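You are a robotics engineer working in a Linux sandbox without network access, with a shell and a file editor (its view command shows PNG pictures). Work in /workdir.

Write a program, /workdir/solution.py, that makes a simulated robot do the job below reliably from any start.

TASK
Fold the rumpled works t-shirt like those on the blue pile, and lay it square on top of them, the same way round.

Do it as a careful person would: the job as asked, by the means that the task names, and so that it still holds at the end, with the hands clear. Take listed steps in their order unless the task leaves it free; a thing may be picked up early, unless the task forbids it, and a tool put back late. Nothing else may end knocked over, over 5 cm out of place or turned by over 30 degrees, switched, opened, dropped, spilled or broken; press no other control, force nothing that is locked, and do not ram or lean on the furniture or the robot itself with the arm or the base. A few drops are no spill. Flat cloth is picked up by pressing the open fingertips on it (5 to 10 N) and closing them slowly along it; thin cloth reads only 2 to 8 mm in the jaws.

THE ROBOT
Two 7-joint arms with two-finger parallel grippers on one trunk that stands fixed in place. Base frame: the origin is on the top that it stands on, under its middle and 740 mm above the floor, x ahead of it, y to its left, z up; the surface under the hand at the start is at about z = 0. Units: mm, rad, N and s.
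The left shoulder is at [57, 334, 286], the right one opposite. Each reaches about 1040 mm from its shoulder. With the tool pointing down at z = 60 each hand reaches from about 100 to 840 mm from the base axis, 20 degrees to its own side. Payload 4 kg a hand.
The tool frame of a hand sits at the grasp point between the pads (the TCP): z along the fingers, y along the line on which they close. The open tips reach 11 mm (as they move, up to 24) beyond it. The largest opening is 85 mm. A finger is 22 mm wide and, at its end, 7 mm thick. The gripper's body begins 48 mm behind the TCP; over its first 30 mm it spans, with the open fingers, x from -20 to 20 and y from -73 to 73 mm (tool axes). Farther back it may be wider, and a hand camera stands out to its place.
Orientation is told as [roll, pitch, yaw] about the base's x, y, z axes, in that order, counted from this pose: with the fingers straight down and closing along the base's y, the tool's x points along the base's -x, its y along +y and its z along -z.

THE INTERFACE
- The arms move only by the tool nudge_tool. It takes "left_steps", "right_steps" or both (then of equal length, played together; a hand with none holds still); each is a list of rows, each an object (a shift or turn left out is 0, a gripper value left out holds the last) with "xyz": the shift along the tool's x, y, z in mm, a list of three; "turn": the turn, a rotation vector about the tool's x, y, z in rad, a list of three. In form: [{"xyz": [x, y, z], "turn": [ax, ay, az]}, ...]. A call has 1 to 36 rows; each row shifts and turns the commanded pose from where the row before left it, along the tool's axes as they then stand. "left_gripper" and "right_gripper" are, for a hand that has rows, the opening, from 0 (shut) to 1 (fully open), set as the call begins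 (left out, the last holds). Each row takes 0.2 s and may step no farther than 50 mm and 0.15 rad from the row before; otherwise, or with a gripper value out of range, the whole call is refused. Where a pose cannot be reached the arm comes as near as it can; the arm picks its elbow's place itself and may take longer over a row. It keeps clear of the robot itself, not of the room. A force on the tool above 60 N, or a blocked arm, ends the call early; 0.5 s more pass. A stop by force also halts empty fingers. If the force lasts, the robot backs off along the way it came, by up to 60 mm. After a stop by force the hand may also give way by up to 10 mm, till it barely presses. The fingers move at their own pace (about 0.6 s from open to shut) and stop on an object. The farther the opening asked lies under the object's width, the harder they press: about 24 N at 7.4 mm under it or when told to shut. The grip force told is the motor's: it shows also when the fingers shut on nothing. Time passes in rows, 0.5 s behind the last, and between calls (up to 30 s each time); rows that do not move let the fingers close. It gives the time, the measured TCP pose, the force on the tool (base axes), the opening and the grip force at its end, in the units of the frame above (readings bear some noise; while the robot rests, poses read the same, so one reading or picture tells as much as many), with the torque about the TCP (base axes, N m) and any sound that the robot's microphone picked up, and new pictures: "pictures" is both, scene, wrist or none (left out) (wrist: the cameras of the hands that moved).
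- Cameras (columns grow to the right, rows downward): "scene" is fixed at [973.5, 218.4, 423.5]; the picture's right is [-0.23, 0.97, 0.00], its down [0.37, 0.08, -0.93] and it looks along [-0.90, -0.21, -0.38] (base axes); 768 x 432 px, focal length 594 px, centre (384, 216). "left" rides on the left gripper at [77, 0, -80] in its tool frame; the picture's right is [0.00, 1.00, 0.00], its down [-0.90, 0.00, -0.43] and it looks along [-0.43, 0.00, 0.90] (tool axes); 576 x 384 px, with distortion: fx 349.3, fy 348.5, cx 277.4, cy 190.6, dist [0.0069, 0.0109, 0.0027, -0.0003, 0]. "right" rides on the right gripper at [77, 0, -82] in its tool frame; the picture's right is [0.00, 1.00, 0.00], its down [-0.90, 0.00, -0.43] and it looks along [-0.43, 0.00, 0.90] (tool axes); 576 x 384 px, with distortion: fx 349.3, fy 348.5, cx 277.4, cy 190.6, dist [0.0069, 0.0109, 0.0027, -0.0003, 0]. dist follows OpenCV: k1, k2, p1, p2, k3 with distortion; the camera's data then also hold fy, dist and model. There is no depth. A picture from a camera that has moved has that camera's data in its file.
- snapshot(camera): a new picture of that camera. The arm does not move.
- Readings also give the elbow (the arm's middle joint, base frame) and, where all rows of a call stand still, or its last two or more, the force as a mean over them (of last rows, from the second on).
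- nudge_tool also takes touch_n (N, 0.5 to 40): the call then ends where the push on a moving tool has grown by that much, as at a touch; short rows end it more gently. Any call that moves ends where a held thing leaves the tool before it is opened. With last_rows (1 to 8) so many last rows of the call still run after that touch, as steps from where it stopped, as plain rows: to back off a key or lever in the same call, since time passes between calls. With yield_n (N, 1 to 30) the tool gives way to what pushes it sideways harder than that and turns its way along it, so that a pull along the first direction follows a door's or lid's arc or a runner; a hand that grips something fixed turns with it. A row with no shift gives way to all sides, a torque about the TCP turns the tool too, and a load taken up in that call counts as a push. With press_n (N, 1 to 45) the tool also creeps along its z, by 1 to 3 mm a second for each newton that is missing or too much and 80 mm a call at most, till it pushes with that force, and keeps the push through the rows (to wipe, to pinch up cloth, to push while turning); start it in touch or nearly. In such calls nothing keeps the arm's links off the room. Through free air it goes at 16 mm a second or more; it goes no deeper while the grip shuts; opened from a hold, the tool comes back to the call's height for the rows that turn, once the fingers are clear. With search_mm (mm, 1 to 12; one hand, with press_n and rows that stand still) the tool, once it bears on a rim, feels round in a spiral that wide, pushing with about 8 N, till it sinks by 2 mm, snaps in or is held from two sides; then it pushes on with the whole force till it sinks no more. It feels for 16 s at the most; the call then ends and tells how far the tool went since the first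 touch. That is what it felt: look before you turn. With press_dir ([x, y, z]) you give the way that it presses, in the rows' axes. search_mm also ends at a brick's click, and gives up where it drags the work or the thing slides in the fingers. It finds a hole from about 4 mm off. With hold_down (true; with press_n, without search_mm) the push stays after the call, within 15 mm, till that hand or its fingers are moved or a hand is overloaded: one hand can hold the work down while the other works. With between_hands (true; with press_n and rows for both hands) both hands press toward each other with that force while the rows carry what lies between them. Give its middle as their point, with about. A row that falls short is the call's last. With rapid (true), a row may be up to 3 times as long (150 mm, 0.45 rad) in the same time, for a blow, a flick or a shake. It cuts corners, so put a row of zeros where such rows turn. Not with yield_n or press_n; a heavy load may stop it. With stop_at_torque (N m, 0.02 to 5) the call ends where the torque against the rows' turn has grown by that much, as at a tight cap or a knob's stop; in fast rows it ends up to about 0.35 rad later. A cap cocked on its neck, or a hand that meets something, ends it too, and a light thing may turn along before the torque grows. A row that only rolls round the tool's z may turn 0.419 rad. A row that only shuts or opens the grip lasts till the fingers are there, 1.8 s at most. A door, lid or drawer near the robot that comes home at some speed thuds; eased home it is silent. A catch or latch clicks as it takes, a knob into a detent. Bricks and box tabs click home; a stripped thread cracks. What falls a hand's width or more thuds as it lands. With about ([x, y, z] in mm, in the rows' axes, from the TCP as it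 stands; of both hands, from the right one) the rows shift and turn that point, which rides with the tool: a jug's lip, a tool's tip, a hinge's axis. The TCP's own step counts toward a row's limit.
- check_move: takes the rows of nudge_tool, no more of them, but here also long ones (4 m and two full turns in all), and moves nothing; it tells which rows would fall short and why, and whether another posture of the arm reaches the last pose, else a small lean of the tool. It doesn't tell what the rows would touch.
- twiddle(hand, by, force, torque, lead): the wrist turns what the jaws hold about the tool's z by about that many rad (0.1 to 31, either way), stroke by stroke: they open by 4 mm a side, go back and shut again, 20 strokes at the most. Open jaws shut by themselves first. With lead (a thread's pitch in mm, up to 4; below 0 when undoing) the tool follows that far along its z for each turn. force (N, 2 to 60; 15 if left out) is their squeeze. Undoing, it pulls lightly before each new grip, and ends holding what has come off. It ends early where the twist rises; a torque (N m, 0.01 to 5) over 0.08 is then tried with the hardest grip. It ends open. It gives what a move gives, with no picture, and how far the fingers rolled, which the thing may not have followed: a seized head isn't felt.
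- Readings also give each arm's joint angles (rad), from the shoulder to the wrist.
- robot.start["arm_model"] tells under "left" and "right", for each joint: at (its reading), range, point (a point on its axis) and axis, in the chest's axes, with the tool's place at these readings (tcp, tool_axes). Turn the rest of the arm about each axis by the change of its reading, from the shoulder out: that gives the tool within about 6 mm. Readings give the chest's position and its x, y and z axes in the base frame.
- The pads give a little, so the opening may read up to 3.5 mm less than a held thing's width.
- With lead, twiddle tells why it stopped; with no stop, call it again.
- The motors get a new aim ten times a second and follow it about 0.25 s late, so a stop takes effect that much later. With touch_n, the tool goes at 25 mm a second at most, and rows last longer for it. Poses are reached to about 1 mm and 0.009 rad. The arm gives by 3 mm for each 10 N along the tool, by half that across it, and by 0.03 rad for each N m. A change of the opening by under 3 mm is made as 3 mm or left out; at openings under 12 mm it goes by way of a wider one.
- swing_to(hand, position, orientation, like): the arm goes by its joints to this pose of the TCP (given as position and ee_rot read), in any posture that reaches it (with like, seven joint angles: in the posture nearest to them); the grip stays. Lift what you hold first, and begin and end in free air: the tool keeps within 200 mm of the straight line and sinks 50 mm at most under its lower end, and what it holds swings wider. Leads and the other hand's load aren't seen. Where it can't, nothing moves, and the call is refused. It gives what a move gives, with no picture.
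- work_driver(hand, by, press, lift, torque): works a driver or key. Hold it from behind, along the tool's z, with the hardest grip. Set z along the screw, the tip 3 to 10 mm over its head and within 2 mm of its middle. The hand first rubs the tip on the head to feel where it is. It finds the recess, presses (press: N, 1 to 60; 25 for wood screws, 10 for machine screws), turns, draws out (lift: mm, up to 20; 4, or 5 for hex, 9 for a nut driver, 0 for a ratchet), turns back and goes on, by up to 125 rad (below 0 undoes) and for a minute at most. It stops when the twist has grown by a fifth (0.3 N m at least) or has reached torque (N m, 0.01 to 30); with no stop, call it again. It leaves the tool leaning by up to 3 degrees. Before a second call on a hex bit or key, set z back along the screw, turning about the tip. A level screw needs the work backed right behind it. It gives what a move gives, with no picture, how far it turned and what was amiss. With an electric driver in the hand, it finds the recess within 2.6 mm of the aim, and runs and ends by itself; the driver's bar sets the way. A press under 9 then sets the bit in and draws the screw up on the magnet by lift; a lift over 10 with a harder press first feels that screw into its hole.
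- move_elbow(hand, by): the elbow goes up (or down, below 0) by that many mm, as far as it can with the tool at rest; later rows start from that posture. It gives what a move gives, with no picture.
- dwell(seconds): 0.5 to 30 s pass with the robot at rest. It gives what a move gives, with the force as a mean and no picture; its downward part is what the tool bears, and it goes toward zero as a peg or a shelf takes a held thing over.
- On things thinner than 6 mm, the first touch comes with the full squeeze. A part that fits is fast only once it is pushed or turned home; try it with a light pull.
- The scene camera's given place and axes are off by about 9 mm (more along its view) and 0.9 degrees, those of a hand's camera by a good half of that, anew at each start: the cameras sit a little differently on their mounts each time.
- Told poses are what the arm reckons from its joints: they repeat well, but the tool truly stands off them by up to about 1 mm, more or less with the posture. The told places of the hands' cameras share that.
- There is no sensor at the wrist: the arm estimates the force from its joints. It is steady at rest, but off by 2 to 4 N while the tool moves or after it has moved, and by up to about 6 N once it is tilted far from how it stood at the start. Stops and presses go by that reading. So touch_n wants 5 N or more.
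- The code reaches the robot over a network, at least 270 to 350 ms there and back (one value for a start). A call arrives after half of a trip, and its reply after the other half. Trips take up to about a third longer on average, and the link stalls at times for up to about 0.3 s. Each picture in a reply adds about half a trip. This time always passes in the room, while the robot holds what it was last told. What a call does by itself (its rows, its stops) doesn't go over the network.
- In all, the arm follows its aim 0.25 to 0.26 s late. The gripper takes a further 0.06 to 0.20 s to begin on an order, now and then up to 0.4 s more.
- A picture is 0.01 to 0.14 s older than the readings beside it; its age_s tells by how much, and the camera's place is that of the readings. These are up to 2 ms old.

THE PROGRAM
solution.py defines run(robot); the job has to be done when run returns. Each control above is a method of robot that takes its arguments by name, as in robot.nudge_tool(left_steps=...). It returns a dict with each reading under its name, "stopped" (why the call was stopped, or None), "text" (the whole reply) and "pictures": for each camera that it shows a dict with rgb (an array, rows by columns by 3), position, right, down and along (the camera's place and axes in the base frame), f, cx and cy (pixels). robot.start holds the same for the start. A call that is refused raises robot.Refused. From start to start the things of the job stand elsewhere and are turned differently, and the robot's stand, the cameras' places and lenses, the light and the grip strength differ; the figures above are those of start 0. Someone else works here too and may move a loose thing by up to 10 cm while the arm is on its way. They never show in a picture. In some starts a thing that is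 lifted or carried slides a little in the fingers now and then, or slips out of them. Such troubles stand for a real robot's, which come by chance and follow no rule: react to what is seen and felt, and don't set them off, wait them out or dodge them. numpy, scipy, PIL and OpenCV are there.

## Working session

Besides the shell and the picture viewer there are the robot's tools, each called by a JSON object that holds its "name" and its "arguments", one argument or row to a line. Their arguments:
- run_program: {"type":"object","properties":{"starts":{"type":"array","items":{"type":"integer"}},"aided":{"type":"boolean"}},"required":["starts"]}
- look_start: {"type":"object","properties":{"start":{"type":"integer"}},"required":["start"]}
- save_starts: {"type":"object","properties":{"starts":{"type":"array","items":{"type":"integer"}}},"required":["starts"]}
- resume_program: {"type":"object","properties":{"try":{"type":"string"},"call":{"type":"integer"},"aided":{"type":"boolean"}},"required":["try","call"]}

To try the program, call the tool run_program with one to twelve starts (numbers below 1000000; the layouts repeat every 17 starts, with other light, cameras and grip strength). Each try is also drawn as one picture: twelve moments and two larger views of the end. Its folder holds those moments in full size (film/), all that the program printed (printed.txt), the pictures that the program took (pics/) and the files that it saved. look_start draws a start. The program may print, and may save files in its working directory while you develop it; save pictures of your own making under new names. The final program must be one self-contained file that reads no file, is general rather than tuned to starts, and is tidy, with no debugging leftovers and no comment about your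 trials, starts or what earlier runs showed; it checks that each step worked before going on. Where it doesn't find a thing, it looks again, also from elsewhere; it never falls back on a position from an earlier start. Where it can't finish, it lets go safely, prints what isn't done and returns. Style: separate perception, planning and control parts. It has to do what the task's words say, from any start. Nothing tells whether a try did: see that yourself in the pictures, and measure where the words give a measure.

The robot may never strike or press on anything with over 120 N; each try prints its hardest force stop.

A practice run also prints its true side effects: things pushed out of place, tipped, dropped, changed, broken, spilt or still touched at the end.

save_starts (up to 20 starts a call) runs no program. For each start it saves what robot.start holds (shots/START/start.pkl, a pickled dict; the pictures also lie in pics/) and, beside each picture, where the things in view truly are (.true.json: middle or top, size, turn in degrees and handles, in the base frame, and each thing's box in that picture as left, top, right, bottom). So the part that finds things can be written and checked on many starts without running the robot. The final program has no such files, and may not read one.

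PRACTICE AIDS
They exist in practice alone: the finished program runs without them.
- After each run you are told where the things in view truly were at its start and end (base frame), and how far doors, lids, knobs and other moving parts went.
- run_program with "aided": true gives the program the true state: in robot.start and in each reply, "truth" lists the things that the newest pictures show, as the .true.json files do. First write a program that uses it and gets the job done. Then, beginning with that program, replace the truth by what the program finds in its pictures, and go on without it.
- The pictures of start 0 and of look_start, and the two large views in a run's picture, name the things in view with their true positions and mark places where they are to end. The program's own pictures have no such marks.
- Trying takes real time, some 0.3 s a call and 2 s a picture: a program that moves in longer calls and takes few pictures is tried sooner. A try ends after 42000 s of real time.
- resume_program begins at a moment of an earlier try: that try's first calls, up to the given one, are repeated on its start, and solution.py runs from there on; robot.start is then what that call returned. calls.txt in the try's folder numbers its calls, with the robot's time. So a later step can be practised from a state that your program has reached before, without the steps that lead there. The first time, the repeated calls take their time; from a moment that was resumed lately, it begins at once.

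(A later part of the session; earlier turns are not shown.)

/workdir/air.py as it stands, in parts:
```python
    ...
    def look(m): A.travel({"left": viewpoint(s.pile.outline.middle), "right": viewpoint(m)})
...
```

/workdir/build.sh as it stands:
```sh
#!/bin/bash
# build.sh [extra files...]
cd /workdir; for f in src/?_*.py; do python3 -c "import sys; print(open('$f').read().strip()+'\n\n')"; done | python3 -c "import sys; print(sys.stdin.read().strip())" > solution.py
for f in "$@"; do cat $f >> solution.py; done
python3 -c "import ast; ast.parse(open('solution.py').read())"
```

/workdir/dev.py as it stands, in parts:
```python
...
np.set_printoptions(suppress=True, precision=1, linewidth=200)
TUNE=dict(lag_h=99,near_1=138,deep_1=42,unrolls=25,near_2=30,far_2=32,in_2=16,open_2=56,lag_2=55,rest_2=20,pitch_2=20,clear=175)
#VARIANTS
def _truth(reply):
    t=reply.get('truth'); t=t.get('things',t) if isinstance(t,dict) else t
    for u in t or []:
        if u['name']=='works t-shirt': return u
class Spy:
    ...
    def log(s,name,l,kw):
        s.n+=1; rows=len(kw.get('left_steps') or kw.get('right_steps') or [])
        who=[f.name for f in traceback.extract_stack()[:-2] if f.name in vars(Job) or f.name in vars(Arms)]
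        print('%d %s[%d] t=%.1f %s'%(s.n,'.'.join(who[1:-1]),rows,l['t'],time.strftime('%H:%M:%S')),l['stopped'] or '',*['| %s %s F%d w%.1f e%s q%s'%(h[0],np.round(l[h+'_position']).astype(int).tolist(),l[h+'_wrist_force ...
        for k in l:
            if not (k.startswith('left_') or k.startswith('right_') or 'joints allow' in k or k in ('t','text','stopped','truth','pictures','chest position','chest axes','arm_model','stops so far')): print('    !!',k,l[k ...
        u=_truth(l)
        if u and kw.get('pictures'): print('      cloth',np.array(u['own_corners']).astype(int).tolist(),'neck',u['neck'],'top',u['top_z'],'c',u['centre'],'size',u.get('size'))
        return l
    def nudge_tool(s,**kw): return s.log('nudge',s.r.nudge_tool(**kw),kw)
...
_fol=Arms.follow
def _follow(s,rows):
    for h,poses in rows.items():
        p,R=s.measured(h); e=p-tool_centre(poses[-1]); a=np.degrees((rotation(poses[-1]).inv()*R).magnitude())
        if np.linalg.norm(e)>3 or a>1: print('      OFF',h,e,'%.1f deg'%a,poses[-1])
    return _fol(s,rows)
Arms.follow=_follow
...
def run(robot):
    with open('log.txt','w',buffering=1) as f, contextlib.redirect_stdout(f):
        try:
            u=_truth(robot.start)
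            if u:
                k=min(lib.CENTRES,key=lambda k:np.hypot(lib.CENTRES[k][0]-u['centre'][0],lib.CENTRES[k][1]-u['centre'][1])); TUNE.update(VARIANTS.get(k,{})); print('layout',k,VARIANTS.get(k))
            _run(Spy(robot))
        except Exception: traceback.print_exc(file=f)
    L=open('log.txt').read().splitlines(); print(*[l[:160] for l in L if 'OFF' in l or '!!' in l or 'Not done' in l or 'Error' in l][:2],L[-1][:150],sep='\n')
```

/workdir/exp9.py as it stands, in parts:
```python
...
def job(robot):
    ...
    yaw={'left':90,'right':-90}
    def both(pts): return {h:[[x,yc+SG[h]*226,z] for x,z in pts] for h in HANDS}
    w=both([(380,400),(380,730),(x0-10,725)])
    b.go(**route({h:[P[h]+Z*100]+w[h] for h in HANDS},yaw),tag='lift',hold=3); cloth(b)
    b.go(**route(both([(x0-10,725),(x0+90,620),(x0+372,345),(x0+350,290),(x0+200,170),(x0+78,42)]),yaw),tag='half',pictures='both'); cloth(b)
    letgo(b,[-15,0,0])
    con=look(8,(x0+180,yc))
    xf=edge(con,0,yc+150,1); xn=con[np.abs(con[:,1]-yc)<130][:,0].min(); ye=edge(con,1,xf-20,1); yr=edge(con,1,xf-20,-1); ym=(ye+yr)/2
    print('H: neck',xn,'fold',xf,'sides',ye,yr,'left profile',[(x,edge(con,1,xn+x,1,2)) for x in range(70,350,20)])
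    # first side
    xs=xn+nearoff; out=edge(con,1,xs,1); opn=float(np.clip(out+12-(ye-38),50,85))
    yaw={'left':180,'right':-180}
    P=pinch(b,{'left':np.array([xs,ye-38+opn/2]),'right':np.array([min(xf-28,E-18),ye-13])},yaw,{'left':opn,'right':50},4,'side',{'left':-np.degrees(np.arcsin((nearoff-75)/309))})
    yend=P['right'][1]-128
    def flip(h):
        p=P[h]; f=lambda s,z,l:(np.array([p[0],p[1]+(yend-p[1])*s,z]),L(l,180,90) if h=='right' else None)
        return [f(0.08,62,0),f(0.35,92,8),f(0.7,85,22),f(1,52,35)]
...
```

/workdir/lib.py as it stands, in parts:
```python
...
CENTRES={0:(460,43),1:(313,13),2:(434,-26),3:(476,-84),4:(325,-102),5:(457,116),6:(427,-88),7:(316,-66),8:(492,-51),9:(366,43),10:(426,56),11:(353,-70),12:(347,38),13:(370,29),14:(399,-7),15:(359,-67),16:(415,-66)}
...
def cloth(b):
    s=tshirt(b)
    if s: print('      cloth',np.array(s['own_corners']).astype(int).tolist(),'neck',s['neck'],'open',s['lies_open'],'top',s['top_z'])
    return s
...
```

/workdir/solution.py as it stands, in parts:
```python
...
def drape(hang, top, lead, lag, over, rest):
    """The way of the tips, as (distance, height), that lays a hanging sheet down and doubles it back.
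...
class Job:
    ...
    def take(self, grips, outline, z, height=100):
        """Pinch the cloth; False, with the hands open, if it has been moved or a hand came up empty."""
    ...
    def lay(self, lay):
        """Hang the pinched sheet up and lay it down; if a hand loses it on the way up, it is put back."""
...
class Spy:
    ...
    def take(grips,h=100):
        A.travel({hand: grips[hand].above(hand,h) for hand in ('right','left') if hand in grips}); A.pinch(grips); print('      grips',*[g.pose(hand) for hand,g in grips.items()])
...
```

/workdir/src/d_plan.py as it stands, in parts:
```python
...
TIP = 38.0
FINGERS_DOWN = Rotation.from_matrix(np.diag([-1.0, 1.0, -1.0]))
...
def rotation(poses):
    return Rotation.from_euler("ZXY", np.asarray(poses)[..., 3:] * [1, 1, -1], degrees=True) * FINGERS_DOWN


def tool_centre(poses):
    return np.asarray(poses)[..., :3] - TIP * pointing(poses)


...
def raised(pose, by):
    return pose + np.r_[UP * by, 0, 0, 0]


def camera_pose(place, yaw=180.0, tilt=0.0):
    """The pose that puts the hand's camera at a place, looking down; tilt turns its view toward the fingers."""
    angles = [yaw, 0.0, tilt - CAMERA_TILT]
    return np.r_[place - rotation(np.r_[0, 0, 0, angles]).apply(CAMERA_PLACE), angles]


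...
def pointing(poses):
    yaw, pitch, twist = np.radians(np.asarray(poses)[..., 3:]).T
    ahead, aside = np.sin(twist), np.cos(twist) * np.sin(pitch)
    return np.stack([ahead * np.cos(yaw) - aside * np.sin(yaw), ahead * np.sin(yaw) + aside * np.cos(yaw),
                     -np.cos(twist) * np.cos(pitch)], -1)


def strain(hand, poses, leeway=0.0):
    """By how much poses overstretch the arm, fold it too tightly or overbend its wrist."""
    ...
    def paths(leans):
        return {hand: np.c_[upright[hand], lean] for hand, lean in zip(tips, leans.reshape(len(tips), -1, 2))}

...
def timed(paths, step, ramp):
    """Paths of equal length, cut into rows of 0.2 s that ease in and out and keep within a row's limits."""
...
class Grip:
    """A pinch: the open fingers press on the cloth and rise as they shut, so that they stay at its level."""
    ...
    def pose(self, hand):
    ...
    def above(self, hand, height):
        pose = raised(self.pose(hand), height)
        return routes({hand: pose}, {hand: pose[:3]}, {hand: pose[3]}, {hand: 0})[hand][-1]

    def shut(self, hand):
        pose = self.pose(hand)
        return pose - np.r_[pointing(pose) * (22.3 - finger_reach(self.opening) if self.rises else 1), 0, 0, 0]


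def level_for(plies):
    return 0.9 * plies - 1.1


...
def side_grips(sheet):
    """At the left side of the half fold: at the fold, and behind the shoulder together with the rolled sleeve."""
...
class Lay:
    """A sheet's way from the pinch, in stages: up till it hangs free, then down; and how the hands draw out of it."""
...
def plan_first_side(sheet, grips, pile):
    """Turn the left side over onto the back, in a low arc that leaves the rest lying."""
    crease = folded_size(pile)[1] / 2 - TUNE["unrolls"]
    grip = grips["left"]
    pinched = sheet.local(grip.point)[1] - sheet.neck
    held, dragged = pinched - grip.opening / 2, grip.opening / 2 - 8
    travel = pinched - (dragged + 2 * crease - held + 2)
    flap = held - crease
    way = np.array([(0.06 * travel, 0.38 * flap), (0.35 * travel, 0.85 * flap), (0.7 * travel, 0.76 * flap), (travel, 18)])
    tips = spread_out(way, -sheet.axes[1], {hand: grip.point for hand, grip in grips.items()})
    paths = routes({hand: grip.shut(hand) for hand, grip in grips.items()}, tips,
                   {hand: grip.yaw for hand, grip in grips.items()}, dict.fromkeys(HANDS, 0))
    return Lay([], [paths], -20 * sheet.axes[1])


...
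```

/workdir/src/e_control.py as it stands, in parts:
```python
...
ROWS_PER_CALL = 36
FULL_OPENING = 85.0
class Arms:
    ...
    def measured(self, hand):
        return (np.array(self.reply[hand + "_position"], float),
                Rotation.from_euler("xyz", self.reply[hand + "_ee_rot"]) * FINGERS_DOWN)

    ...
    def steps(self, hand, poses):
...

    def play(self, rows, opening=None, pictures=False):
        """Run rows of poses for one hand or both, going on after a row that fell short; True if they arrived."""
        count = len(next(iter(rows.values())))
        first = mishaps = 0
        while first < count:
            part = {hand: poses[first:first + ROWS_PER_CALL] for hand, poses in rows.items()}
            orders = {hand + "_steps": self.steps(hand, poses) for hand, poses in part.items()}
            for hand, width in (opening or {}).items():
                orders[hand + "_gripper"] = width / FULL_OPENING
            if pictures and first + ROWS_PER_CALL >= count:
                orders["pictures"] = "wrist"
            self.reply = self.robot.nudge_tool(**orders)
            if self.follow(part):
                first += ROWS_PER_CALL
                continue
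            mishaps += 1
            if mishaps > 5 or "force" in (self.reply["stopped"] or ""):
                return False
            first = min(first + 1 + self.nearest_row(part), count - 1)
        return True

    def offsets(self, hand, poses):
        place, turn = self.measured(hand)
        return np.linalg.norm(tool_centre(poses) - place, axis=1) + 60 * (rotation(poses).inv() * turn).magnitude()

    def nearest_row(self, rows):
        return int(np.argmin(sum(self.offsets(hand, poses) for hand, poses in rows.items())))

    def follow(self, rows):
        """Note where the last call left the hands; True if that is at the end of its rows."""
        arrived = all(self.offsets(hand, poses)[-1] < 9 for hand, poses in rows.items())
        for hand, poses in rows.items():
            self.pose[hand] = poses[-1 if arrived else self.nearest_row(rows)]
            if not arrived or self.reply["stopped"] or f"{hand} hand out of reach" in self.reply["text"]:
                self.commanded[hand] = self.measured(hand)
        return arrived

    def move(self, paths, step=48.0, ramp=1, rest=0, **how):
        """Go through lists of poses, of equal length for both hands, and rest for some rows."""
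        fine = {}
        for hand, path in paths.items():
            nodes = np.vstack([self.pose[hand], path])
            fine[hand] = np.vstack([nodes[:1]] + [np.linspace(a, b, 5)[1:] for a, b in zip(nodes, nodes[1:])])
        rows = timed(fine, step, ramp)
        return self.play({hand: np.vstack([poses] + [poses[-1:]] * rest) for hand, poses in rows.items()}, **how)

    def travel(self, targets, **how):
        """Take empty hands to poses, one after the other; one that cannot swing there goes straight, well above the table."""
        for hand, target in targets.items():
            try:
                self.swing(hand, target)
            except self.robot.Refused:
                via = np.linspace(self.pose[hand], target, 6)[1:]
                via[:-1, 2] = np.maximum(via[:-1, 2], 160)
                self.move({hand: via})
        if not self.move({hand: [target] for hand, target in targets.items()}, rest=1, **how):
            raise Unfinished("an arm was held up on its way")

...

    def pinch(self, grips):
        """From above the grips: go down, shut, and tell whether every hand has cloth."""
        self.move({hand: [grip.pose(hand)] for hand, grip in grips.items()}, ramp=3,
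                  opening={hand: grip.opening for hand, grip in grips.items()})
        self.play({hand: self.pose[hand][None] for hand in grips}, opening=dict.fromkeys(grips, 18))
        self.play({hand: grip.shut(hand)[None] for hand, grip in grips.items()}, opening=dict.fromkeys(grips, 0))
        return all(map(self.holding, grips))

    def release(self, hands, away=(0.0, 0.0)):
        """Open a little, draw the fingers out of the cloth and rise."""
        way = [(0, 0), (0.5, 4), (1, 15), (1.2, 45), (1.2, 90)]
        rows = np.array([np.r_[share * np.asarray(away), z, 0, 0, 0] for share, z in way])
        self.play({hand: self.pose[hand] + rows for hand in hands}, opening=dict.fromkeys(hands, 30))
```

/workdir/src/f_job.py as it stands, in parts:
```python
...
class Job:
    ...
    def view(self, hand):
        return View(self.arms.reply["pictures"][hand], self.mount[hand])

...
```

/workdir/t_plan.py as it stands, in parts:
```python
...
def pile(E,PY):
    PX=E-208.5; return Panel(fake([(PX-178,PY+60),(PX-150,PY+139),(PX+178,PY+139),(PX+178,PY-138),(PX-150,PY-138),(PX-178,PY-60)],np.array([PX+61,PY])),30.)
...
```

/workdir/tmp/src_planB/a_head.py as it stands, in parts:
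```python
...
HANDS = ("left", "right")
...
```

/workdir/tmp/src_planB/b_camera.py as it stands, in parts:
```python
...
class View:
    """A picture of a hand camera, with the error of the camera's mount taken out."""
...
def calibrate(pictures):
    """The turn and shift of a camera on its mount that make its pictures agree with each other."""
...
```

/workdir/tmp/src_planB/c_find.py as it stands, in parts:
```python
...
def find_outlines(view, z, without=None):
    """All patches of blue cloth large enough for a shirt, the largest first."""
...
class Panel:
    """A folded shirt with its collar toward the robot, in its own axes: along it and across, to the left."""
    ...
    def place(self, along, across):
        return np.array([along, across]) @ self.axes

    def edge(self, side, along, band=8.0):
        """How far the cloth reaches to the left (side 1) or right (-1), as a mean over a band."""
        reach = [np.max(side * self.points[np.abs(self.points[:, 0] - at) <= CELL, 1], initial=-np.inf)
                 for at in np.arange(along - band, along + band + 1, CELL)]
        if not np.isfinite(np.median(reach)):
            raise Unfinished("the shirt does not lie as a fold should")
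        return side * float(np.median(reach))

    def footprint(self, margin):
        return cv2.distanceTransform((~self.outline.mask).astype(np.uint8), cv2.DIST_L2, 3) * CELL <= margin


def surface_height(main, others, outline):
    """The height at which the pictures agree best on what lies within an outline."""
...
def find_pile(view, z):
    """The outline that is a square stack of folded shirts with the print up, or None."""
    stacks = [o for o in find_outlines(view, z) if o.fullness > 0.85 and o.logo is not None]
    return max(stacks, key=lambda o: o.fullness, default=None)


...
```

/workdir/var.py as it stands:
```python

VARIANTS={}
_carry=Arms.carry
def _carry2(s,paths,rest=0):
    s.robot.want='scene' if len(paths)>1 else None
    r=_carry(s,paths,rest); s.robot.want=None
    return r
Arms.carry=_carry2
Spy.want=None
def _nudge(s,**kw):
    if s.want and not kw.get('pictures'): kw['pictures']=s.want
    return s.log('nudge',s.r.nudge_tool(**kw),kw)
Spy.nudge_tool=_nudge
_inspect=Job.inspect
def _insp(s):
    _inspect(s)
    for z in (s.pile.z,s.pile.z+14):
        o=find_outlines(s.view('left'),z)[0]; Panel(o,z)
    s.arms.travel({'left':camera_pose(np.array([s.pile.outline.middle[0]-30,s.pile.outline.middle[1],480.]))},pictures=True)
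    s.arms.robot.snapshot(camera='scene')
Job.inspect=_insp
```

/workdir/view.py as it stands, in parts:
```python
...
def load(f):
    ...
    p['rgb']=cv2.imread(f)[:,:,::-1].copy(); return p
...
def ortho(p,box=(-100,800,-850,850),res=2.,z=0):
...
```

View /workdir/tmp/m.png

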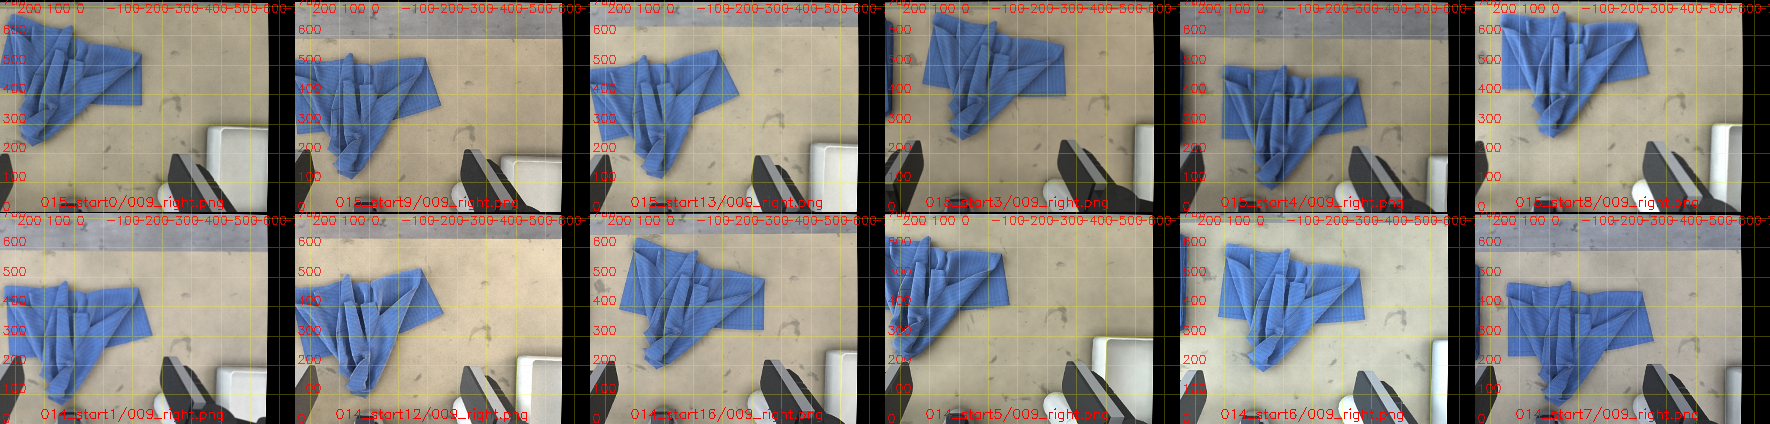

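```bash
cd /workdir; python3 - <<'E'
import re
p='src/e_control.py'; s=open(p).read()
old=s[s.index("    def pinch(self, grips):"):s.index("    def release(")]
new='''    def press(self, paths, step=48.0, ramp=3, opening=None):
        """Like a move, but against the cloth: the arms give a little, and that is not made up for."""
        rows = self.rows(paths, step, ramp)
        self.send(rows, opening)
        self.follow(rows, slack=np.inf)
        return not self.reply["stopped"]

    def pinch(self, grips):
        """From above the grips: go down, shut, and tell whether every hand has cloth."""
        down = {hand: [grip.pose(hand)] for hand, grip in grips.items()}
        return (self.press(down, opening={hand: grip.opening for hand, grip in grips.items()})
                and self.press(down, ramp=1, opening=dict.fromkeys(grips, 18))
                and self.press({hand: [grip.shut(hand)] for hand, grip in grips.items()}, ramp=1, opening=dict.fromkeys(grips, 0))
                and all(map(self.holding, grips)))

'''
s=s.replace(old,new)
old=s[s.index("    def play("):s.index("    def offsets(")]
new='''    def send(self, rows, opening=None, pictures=False):
        orders = {hand + "_steps": self.steps(hand, poses) for hand, poses in rows.items()}
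        for hand, width in (opening or {}).items():
            orders[hand + "_gripper"] = width / FULL_OPENING
        if pictures:
            orders["pictures"] = "wrist"
        self.reply = self.robot.nudge_tool(**orders)

    def play(self, rows, opening=None, pictures=False):
        """Run rows of poses for one hand or both, going on after a row that fell short; True if they arrived."""
        count = len(next(iter(rows.values())))
        first = mishaps = 0
        while first < count:
            part = {hand: poses[first:first + ROWS_PER_CALL] for hand, poses in rows.items()}
            self.send(part, opening, pictures and first + ROWS_PER_CALL >= count)
            if self.follow(part):
                first += ROWS_PER_CALL
                continue
            mishaps += 1
            if mishaps > 5 or "force" in (self.reply["stopped"] or ""):
                return False
            first = min(first + 1 + self.nearest_row(part), count - 1)
        return True

'''
s=s.replace(old,new)
s=s.replace('''    def follow(self, rows):
        """Note where the last call left the hands; True if that is at the end of its rows."""
        arrived = all(self.offsets(hand, poses)[-1] < 9 for hand, poses in rows.items())''','''    def follow(self, rows, slack=9.0):
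        """Note where the last call left the hands; True if that is at the end of its rows."""
        arrived = all(self.offsets(hand, poses)[-1] < slack for hand, poses in rows.items())''')
old=s[s.index("    def move("):s.index("    def travel(")]
new='''    def rows(self, paths, step, ramp, rest=0):
        fine = {}
        for hand, path in paths.items():
            nodes = np.vstack([self.pose[hand], path])
            fine[hand] = np.vstack([nodes[:1]] + [np.linspace(a, b, 5)[1:] for a, b in zip(nodes, nodes[1:])])
        return {hand: np.vstack([poses] + [poses[-1:]] * rest) for hand, poses in timed(fine, step, ramp).items()}

    def move(self, paths, step=48.0, ramp=1, rest=0, **how):
        """Go through lists of poses, of equal length for both hands, and rest for some rows."""
        return self.play(self.rows(paths, step, ramp, rest), **how)

'''
s=s.replace(old,new)
open(p,'w').write(s)
p='dev.py'; s=open(p).read()
s=s.replace("def _follow(s,rows):","def _follow(s,rows,**k):").replace("return _fol(s,rows)","return _fol(s,rows,**k)")
s=s.replace("if np.linalg.norm(e)>3 or a>1: print","if (np.linalg.norm(e)>4 or a>1.2) and not k: print")
s=s.replace("""                k=min(lib.CENTRES,key=lambda k:np.hypot(lib.CENTRES[k][0]-u['centre'][0],lib.CENTRES[k][1]-u['centre'][1])); TUNE""","""                k=START%17; TUNE""")
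s=s.replace("#VARIANTS","import os,re\ntry: START=int(re.search(r'start(\\d+)',os.getcwd()).group(1))\nexcept Exception: START=-1\n")
s=s.replace("print('layout',k,VARIANTS.get(k))","print('layout',k,VARIANTS.get(k),os.getcwd())")
s=s.replace("""for h in HANDS])
        for k in l:""","""for h in HANDS])
        for k in l:""").replace("'| %s %s F%d w%.1f e%s q%s'%(h[0],np.round(l[h+'_position']).astype(int).tolist(),l[h+'_wrist_force'][2],l[h+'_grip_width'],np.round(l[h+'_elbow']).astype(int).tolist(),','.join('%d'%(10*v) for v in l[h+'_joint angles']))","'| %s %s F%d w%.1f'%(h[0],np.round(l[h+'_position']).astype(int).tolist(),l[h+'_wrist_force'][2],l[h+'_grip_width'])")
open(p,'w').write(s)
E
cat > res.py <<'E'

# resume harness: rebuild the job's state from an earlier try's pictures
import glob, view as _v
def _pose_of(arms,hand):
    p,R=arms.measured(hand); a=(R*FINGERS_DOWN.inv()).as_euler('ZXY',degrees=True)*[1,1,-1]; a[0]%=360
    q=np.r_[0,0,0,a]; q[:3]=p+TIP*pointing(q); return q
def restore(s,base):
    d='/workdir/runs/%s_start%d'%(base,START); f='/workdir/tmp/state_%s_%d.pkl'%(base,START)
    if not os.path.exists(f):
        P={h:[_v.load(g) for g in sorted(glob.glob(d+'/pics/*_%s.png'%h))[:7]] for h in HANDS}
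        m={h:calibrate(P[h][:5]) for h in HANDS}; V=View(P['left'][5],m['left']); o=find_pile(V,30.)
        z=surface_height(V,[View(p,m['left']) for p in P['left'][1:5]],o); pickle.dump((m,z,P['left'][6]),open(f,'wb'))
    s.mount,z,pic=pickle.load(open(f,'rb')); s.pile=Panel(find_pile(View(pic,s.mount['left']),z),z)
    for h in HANDS: s.arms.pose[h]=_pose_of(s.arms,h); s.arms.commanded[h]=s.arms.measured(h)
    u=_truth(s.arms.reply); s.shirt_middle=np.array(u['centre'][:2]) if u else np.array([420,-60.])
E
cat > x1.py <<'E'

def profile(sheet):
    print('      left profile',[int(sheet.edge(1,sheet.collar+a,2)-sheet.neck) for a in range(40,int(sheet.length)-9,20)])
def _do(s):
    restore(s,'015'); A=s.arms
    sheet=Panel(find_outlines(s.view('right'),8.,without=s.pile.footprint(12))[0],8.); profile(sheet)
    along={'left':sheet.collar+125,'right':sheet.fold-50}
    g={h:Grip(sheet.place(along[h],sheet.neck-130),180+sheet.heading,0,level_for(4)-1) for h in HANDS}
    A.travel({h:g[h].above(h,100) for h in ('right','left')},opening=dict.fromkeys(HANDS,0))
    A.press({h:[g[h].pose(h)] for h in HANDS})
    for k in range(1,4):
        s.arms.robot.want='scene'
        A.press({h:[Grip(g[h].point-sheet.axes[1]*45*k,g[h].yaw,0,g[h].level).pose(h)] for h in HANDS},step=30,ramp=2)
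    s.arms.robot.want=None
    A.move({h:[raised(A.pose[h],90)] for h in HANDS})
    s.shirt_middle=sheet.outline.middle-[0,130]
    sheet=Panel(s.look(8.),8.); profile(sheet)
Job.do=_do
E
./build.sh dev.py var.py res.py x1.py
```

```text
(no output)
```

{"name": "resume_program", "arguments": {
  "try": "015_start13",
  "call": 35,
  "aided": true
}}

```text
start 13: the program ran to its end; ended at 155 s after 11 calls; force stops 0; side effects: none; picture: runs/016_start13/film.png
truly, at the start (base frame, mm): works t-shirt middle [370.0, 29.0, 12.0], its own corners (two of the hem, then the upper outer ends) [[242.0, 209.0, 2.0], [405.0, -261.0, 2.0], [421.0, 32.0, 34.0], [510.0, 79.0, 28.0]], the middle of its top edge [160.0, 49.0, 2.0], 37% lying open; folded works t-shirt middle [427.0, 474.0, 29.0], turned 91.0 degrees; folded works t-shirt middle [409.0, 469.0, 9.0], turned 89.0 degrees
truly, at the end (base frame, mm): works t-shirt middle [440.0, -187.0, 8.0], its own corners (two of the hem, then the upper outer ends) [[297.0, 48.0, 2.0], [301.0, -423.0, 10.0], [412.0, -414.0, 1.0], [447.0, 39.0, 1.0]], the middle of its top edge [246.0, -183.0, 2.0], 48% lying open
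      left profile [142, 228, 228, 232, 236, 238, 250, 256, 248, 244, 245, 247, 251, 237, 235, 231]
```

```bash
cd /workdir; cat runs/016_start13/log.txt | cut -c1-200; ls runs/016_start13/pics; python3 view.py "170,660,-520,260" 1.2 8 2 runs/015_start13/pics/$(ls runs/015_start13/pics | grep right.png | sed -n 10p) $(ls runs/016_start13/pics/*_right.png | tail -1)
```

```text
layout 13 None /workdir/runs/016_start13
      panel z30 deg 0.6 collar 254 fold 610 len 356 left 608 right 331 w 277 neck 468 logo [493.5 470. ] full 0.95 True
      panel z8 deg -0.5 collar 239 fold 603 len 364 left 187 right -287 w 474 neck -44 logo None full 0.85 True
      left profile [136, 180, 226, 222, 227, 229, 233, 235, 237, 237, 240, 238, 238, 234, 230, 233]
1 [0] t=125.1 12:06:22  | l [294, 475, 564] F-1 w85.1 | r [551, -180, 125] F0 w85.1
2 [0] t=131.3 12:06:33  | l [362, -177, 125] F-1 w85.1 | r [551, -179, 125] F0 w85.1
3 move.play[2] t=133.3 12:06:36  | l [362, -176, 126] F-1 w0.0 | r [551, -179, 125] F0 w0.0
4 [5] t=135.1 12:07:00  | l [363, -178, 28] F3 w0.0 | r [553, -179, 28] F3 w0.0
5 [3] t=136.5 12:07:50  | l [362, -222, 28] F4 w0.0 | r [552, -222, 28] F4 w0.0
      cloth [[300, 139, 2], [303, -332, 11], [414, -323, 1], [450, 127, 1]] neck [248.0, -92.0, 2.0] top 40.0 c [442.0, -97.0, 8.0] size None
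6 [3] t=138.1 12:09:09  | l [361, -267, 28] F4 w0.0 | r [551, -267, 28] F4 w0.0
      cloth [[299, 93, 2], [302, -377, 10], [413, -368, 1], [449, 84, 1]] neck [247.0, -137.0, 2.0] top 40.0 c [441.0, -142.0, 8.0] size None
7 [3] t=139.7 12:10:21  | l [362, -313, 28] F4 w0.0 | r [551, -312, 28] F3 w0.0
      cloth [[297, 47, 2], [302, -423, 10], [413, -413, 1], [447, 39, 1]] neck [247.0, -183.0, 2.0] top 40.0 c [440.0, -187.0, 8.0] size None
8 play[2] t=141.1 12:11:04  | l [361, -312, 116] F0 w0.0 | r [550, -314, 115] F-1 w0.0
9 travel[0] t=149.0 12:11:22  | l [294, 475, 564] F-1 w0.0 | r [550, -314, 115] F-1 w0.0
10 travel[0] t=152.5 12:11:30  | l [294, 475, 564] F-1 w0.0 | r [296, -195, 564] F0 w0.0
11 travel.move.play[2] t=154.4 12:11:35  | l [294, 475, 564] F-1 w84.9 | r [296, -195, 563] F0 w84.9
      cloth [[297, 48, 2], [301, -423, 10], [412, -414, 1], [447, 39, 1]] neck [246.0, -183.0, 2.0] top 39.0 c [440.0, -187.0, 8.0] size None
      panel z30 deg 0.7 collar 255 fold 611 len 356 left 607 right 330 w 278 neck 468 logo [494.  469.6] full 0.95 True
      panel z8 deg -0.3 collar 237 fold 602 len 365 left 55 right -421 w 476 neck -179 logo None full 0.84 True
      left profile [142, 228, 228, 232, 236, 238, 250, 256, 248, 244, 245, 247, 251, 237, 235, 231]
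052_left.json
052_left.png
052_right.json
052_right.png
059_scene.json
059_scene.png
060_scene.json
060_scene.png
061_scene.json
061_scene.png
066_left.json
066_left.png
066_right.json
066_right.png
```

View /workdir/tmp/m.png

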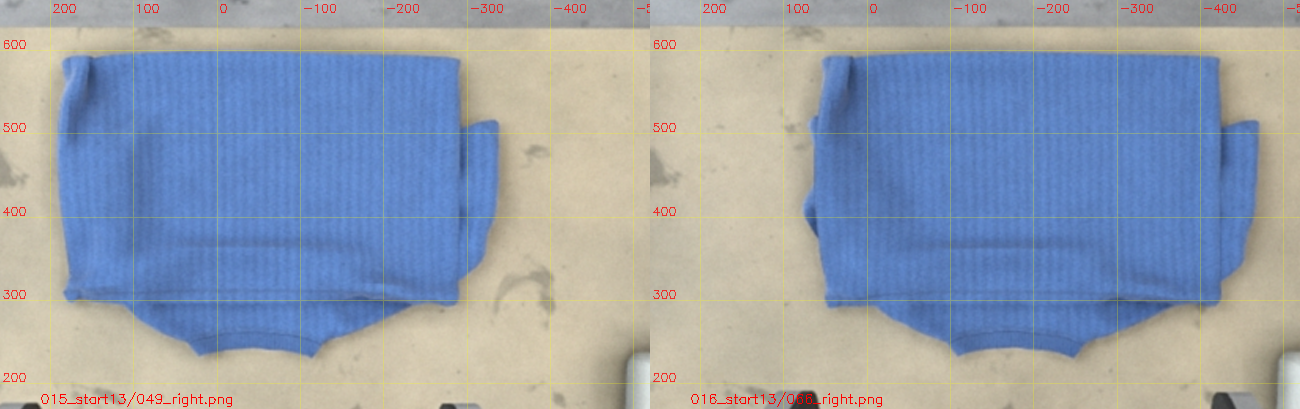

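```bash
cd /workdir; sed -n 9,75p runs/009_start0/solution.py | cut -c1-220; ./build.sh dev.py air.py; python3 - <<'E'
import solution as S
print(S.drape(641,641-362-15,57,99,30,5))
E
```

```text
def route(pts,yaw,n=4):
    """pts: hand -> list of points; straight legs, lean chosen along the way"""
    out={}
    for h,P in pts.items():
        P=np.array(P,float); Q=[P[0]]+[P[i]+(P[i+1]-P[i])*k/n for i in range(len(P)-1) for k in range(1,n+1)]
        out[h]=[free(h,q,yaw[h]) for q in Q]
    return out
def pinch(b,G,yaw,op,plies,tag,pref={}):
    """G: hand -> xy"""
    th=(plies-2)*0.9
    P={h:table_pose(h,G[h],yaw[h],ext(op[h])+0.7+th,pref.get(h,0)) for h in G}
    b.go(**{h:[(free(h,P[h][0]+Z*230,yaw[h]) if h not in pref else (P[h][0]+Z*230,P[h][1])) if b.cmd[h][0][2]>300 else (P[h][0]+Z*110,P[h][1]),(P[h][0]+Z*110,P[h][1])] for h in G},**FAST,**{h+'_gripper':op[h]/85 for h in
    b.go(**{h:P[h] for h in G},acc=16,tag=tag+' down')
    b.play({h:[(P[h][0]+Z*(22.3-ext(op[h]))*i/3,P[h][1]) for i in range(4)] for h in G},**{h+'_gripper':0 for h in G},tag=tag+' grip')
    return {h:b.cmd[h][0].copy() for h in G}
def letgo(b,away,op=0.35,top=90):
    P=dict(b.cmd)
    b.play({h:[P[h]]*2+[(P[h][0]+np.array(away)*f+Z*z,P[h][1]) for f,z in ((0.5,4),(1,15),(1.2,45),(1.2,top))] for h in HANDS},left_gripper=op,right_gripper=op,tag='release')
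def run(robot):
    import contextlib,traceback
    with open('log.txt','w',buffering=1) as f, contextlib.redirect_stdout(f):
        try: job(robot)
        except Exception: traceback.print_exc(file=f)
    print(open('log.txt').read()[-300:])
def job(robot):
    b=Bot(robot); k=which(b); E=EDGE[k]; brief(b,'start %d'%k)
    var={0:(75,0,'fold'),2:(130,0,'fold'),3:(170,0,'fold'),5:(75,1,'collar'),6:(130,0,'collar'),8:(170,0,'collar'),10:(130,1,'fold'),14:(75,0,'collar'),16:(75,1,'fold'),9:(100,0,'collar'),11:(130,1,'collar'),15:(100,0,'f
    nearoff,quick,carry=var; print(var)
    PX,PY=E-208.5,PILEY[k]; yc=-95; x0=min(E-350,260)
    c,u,v,a=frame(b); nk=np.array(tshirt(b)['neck']); nk[2]=0
    LOOK=([x0+20,-60,580],L(25,-180)); PARK=([380,400,420],L(10,180))
    for h in HANDS:
        b.last=robot.swing_to(hand=h,position=[400,SG[h]*330,400],orientation=[0,0,np.pi],like=[0,0.1,0,1.3,0,1.7,0]); b.cmd[h]=b.pose(h); brief(b,'swing'); print(b.last[h+'_joint angles'])
    b.go(left=([420,330,400],O(0,0,180)),right=([420,-100,400],O(0,0,-180)),**FAST,hold=1,pictures='wrist',tag='survey')
    b.go(left=([280,400,580],L(25,180)),right=LOOK,**FAST,hold=1,pictures='wrist',tag='survey')
    con=blob(bluemask(b.last['pictures']['right'],2),(c[0]+c[1])[:2]/2+[80,0]); errs=[]
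    for q,d in ((c[0],u-v),(c[1],-u-v)):
        s=con[np.linalg.norm(con-q[:2],axis=1)<30]
        if len(s): errs.append(s[np.argmax(s@d[:2])]-q[:2])
    off=np.mean(errs,axis=0) if errs else np.zeros(2); print('offset',errs)
    def look(z,seed):
        b.go(left=[(b.cmd['left'][0]+[0,120,100],None),([380,330,330],O(0,0,180)),PARK],right=[(b.cmd['right'][0]+[0,-30,60],None),([450,-150,380],O(0,0,180)),LOOK],**FAST,hold=1,left_gripper=1,right_gripper=1,pictures='
        return blob(bluemask(b.last['pictures']['right'],z,off),seed)
    # neck
    g=nk+v*12-u*18
    b.go(right=[(g+Z*300,O(0,0,a-180)),(g+Z*110,None)],left=[([400,420,400],O(0,0,135)),([430,480,350],O(0,0,90+a))],**FAST,right_gripper=1,left_gripper=0.6,pictures='wrist',tag='over neck')
    b.go(right=(g+Z*30,None),acc=30,tag='down')
    b.still(['right'],2,right_gripper=0,tag='grip')
    b.go(right=[(g+Z*130+v*60,None),free('right',g+Z*165+v*180,a-180),free('right',g+Z*120+v*290,a-180)],acc=25,tag='carry')
    p=b.cmd['right'][0]
    b.go(right=[(p+Z*10,None),free('right',p+Z*130-u*80,a-150),(c[1]+Z*250,O(0,0,a-90))],left=[(None,None),(None,None),free('left',c[0]+Z*250,90+a)],right_gripper=0.6,acc=14,pictures='both',tag='drop'); cloth(b)
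    c,u,v,a=frame(b)
    P=pinch(b,{'left':c[0]-u*20+v*14,'right':c[1]+u*20+v*14},{'left':90+a,'right':a-90},{'left':50,'right':50},2,'hem')
    yaw={'left':90,'right':-90}
    def both(pts): return {h:[[x,yc+SG[h]*226,z] for x,z in pts] for h in HANDS}
    w=both([(380,400),(380,730),(x0-10,725)])
    b.go(**route({h:[P[h]+Z*100]+w[h] for h in HANDS},yaw),tag='lift',hold=3); cloth(b)
    b.go(**route(both([(x0-10,725),(x0+90,620),(x0+372,345),(x0+350,290),(x0+200,170),(x0+78,42)]),yaw),tag='half',pictures='both'); cloth(b)
    letgo(b,[-15,0,0])
    con=look(8,(x0+180,yc))
    xf=edge(con,0,yc+150,1); xn=con[np.abs(con[:,1]-yc)<130][:,0].min(); ye=edge(con,1,xf-20,1); yr=edge(con,1,xf-20,-1); ym=(ye+yr)/2
    print('H: neck',xn,'fold',xf,'sides',ye,yr,'left profile',[(x,edge(con,1,xn+x,1,2)) for x in range(70,350,20)])
    # first side
    xs=xn+nearoff; out=edge(con,1,xs,1); opn=float(np.clip(out+12-(ye-38),50,85))
    yaw={'left':180,'right':-180}
    P=pinch(b,{'left':np.array([xs,ye-38+opn/2]),'right':np.array([min(xf-28,E-18),ye-13])},yaw,{'left':opn,'right':50},4,'side',{'left':-np.degrees(np.arcsin((nearoff-75)/309))})
    yend=P['right'][1]-128
[[-320.   698. ]
 [  30.   348. ]
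 [  15.   274. ]
 [-158.4  126.7]
 [-264.     5. ]]
```

```bash
cd /workdir; python3 - <<'E'
import glob,cv2,numpy as np,view,lib
rows=[]
for k in (9,3,4,0):
    d=f'runs/015_start{k}'; E,PY=lib.EDGE[k],lib.PILEY[k]
    L=sorted(glob.glob(d+'/pics/*_left.png')); R=sorted(glob.glob(d+'/pics/*_right.png'))
    a=view.ortho(view.load(L[-1]),(E-420,E+10,PY-190,PY+190),1.0,55)
    f=[f for f in R if view.load(f)['position'][2]>600][-1]
    b=view.ortho(view.load(f),(205,635,-200,180),1.0,25)
    rows.append(np.vstack([b,a]))
cv2.imwrite('tmp/m.png',np.hstack(rows)[:,:,::-1])
E
```

```text
(no output)
```

View /workdir/tmp/m.png

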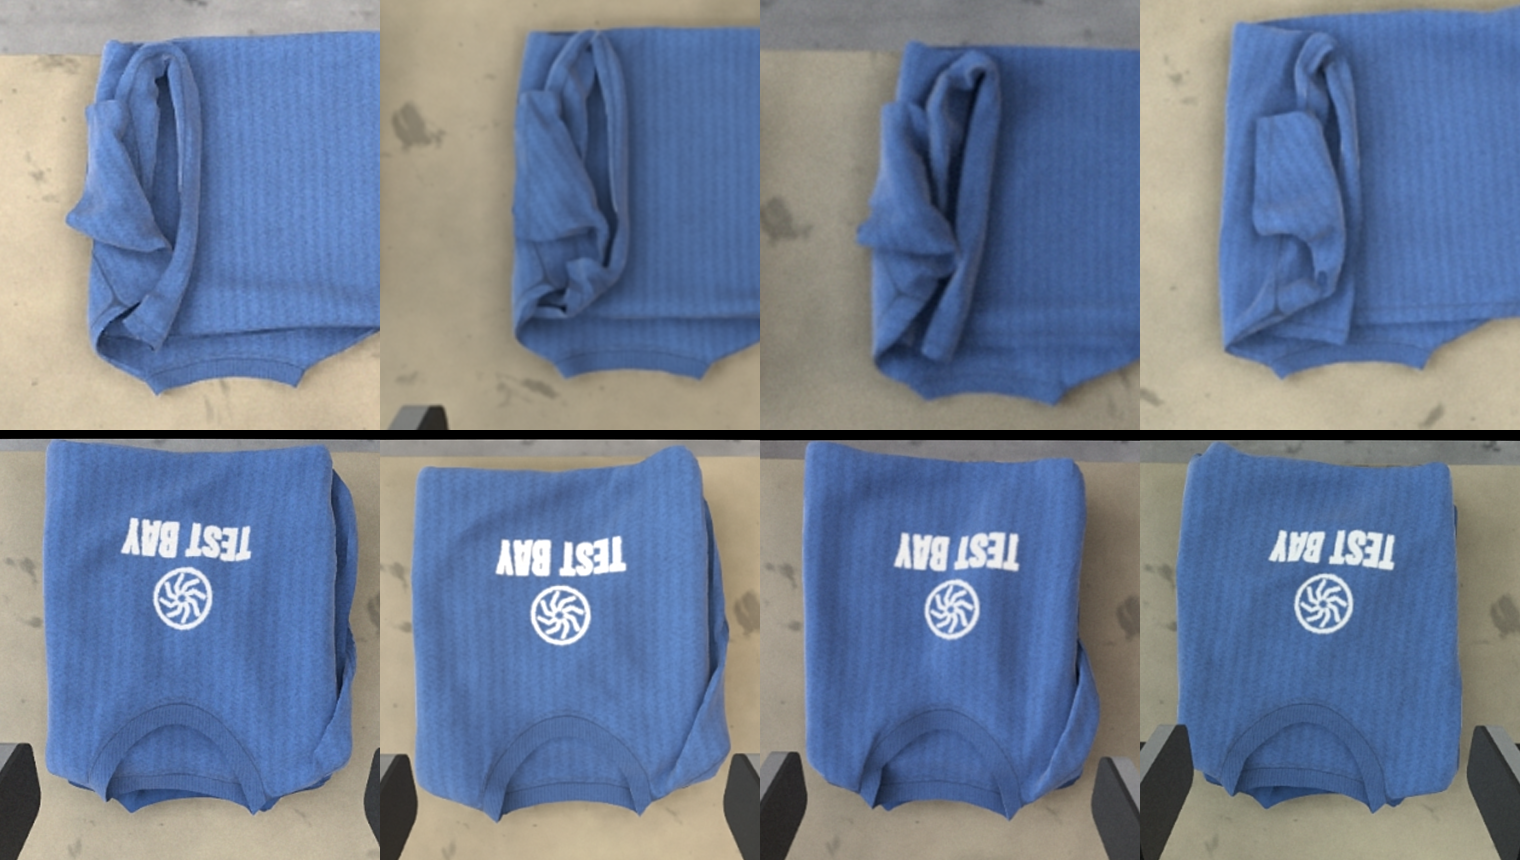

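```bash
cd /workdir; python3 - <<'E'
p='src/d_plan.py'; s=open(p).read()
s=s.replace("""{hand: grip.yaw for hand, grip in grips.items()}, dict.fromkeys(HANDS, 0))
    return Lay([], [paths], -20 * sheet.axes[1])""","""{hand: grip.yaw for hand, grip in grips.items()}, dict.fromkeys(HANDS, -TUNE["pitch_1"]))
    return Lay([], [paths], -TUNE["sweep_1"] * sheet.axes[1])""")
open(p,'w').write(s)
p='dev.py'; s=open(p).read()
s=s.replace("clear=175)","clear=175,pitch_1=0,sweep_1=20)")
s=s.replace("except Exception: START=-1","except Exception: START=-1\ntry: RUN=int(re.search(r'runs/(\\d+)',os.getcwd()).group(1))\nexcept Exception: RUN=-1")
open(p,'w').write(s)
E
cat > x2.py <<'E'

def profile(sheet):
    print('      left profile',[int(sheet.edge(1,sheet.collar+a,2)-sheet.neck) for a in range(40,int(sheet.length)-9,20)])
def _do(s):
    v=[dict(near_1=165),dict(near_1=165,pitch_1=30,sweep_1=32),dict(near_1=190,pitch_1=30,sweep_1=32,deep_1=50)][(RUN-17)%3]; TUNE.update(v); print(v)
    restore(s,'015'); A=s.arms
    sheet=Panel(find_outlines(s.view('right'),8.,without=s.pile.footprint(12))[0],8.); profile(sheet)
    if RUN==17:
        A.travel({'left':camera_pose(np.array([400,400,130.]),90,62)},pictures=True)
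    grips=side_grips(sheet); lay=plan_first_side(sheet,grips,s.pile)
    print(s.take(grips,sheet.outline,sheet.z)); s.lay(lay)
    sheet=Panel(s.look(12.),12.); profile(sheet)
Job.do=_do
E
./build.sh dev.py var.py res.py x2.py; python3 - <<'E'
import solution as S, numpy as np
for yaw in (90,270):
    p=S.camera_pose(np.array([400,400,130.]),yaw,62); print(p,S.tool_centre(p),S.pointing(p),S.rotation(p).apply([-0.43,0,0.9]),S.strain('left',p))
E
```

```text
[400.  532.7  80.1  90.    0.   36.5] [400.  510.1 110.7] [ 0.   0.6 -0.8] [ 0.   0.9 -0.5] 0.0
[400.  267.3  80.1 270.    0.   36.5] [400.  289.9 110.7] [-0.  -0.6 -0.8] [-0.  -0.9 -0.5] 0.0
```

```bash
cd /workdir; sed -i 's/130.\]),90,62)/130.]),270,62)/' x2.py; ./build.sh dev.py var.py res.py x2.py
```

```text
(no output)
```

{"name": "resume_program", "arguments": {
  "try": "015_start13",
  "call": 35,
  "aided": true
}}

```text
start 13: the program ran to its end; ended at 154 s after 13 calls; force stops 0; side effects: none; picture: runs/017_start13/film.png
truly, at the start (base frame, mm): works t-shirt middle [370.0, 29.0, 12.0], its own corners (two of the hem, then the upper outer ends) [[242.0, 209.0, 2.0], [405.0, -261.0, 2.0], [421.0, 32.0, 34.0], [510.0, 79.0, 28.0]], the middle of its top edge [160.0, 49.0, 2.0], 37% lying open; folded works t-shirt middle [427.0, 474.0, 29.0], turned 91.0 degrees; folded works t-shirt middle [409.0, 469.0, 9.0], turned 89.0 degrees
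truly, at the end (base frame, mm): works t-shirt middle [445.0, -74.0, 12.0], its own corners (two of the hem, then the upper outer ends) [[369.0, 69.0, 42.0], [311.0, -269.0, 13.0], [421.0, -278.0, 1.0], [443.0, 43.0, 54.0]], the middle of its top edge [249.0, -31.0, 2.0], 38% lying open
      left profile [121, 123, 123, 122, 120, 118, 114, 112, 113, 111, 111, 111, 112, 110, 106, 102]
```

{"name": "resume_program", "arguments": {
  "try": "015_start13",
  "call": 35,
  "aided": true
}}

```text
start 13: the program ran to its end; ended at 153 s after 11 calls; force stops 0; side effects: none; picture: runs/018_start13/film.png
truly, at the start (base frame, mm): works t-shirt middle [370.0, 29.0, 12.0], its own corners (two of the hem, then the upper outer ends) [[242.0, 209.0, 2.0], [405.0, -261.0, 2.0], [421.0, 32.0, 34.0], [510.0, 79.0, 28.0]], the middle of its top edge [160.0, 49.0, 2.0], 37% lying open; folded works t-shirt middle [427.0, 474.0, 29.0], turned 91.0 degrees; folded works t-shirt middle [409.0, 469.0, 9.0], turned 89.0 degrees
truly, at the end (base frame, mm): works t-shirt middle [445.0, -76.0, 11.0], its own corners (two of the hem, then the upper outer ends) [[292.0, -34.0, 18.0], [311.0, -270.0, 13.0], [421.0, -278.0, 1.0], [446.0, 27.0, 55.0]], the middle of its top edge [249.0, -33.0, 2.0], 38% lying open
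      left profile [119, 121, 121, 117, 113, 111, 111, 112, 110, 108, 110, 110, 110, 108, 106, 105]
```

{"name": "resume_program", "arguments": {
  "try": "015_start13",
  "call": 35,
  "aided": true
}}

```text
start 13: the program ran to its end; ended at 133 s after 9 calls; force stops 0; side effects: none; picture: runs/019_start13/film.png
truly, at the start (base frame, mm): works t-shirt middle [370.0, 29.0, 12.0], its own corners (two of the hem, then the upper outer ends) [[242.0, 209.0, 2.0], [405.0, -261.0, 2.0], [421.0, 32.0, 34.0], [510.0, 79.0, 28.0]], the middle of its top edge [160.0, 49.0, 2.0], 37% lying open; folded works t-shirt middle [427.0, 474.0, 29.0], turned 91.0 degrees; folded works t-shirt middle [409.0, 469.0, 9.0], turned 89.0 degrees
truly, at the end (base frame, mm): works t-shirt middle [442.0, -57.0, 8.0], its own corners (two of the hem, then the upper outer ends) [[307.0, 181.0, 3.0], [302.0, -288.0, 12.0], [416.0, -288.0, 1.0], [453.0, 142.0, 1.0]], the middle of its top edge [246.0, -50.0, 2.0], 47% lying open; folded works t-shirt middle [409.0, 469.0, 9.0], turned 89.0 degrees; folded works t-shirt middle [427.0, 474.0, 29.0], turned 91.0 degrees
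    !! swing refused left [577. 168. 120.] it found no way there; nothing moved
      OFF left [0.7 0.3 3.5] 1.3 deg [576.7 167.8  82.4 179.5  -0.    0. ]
Not done: the shirt is not folded on the pile; an arm was held up on its way
```

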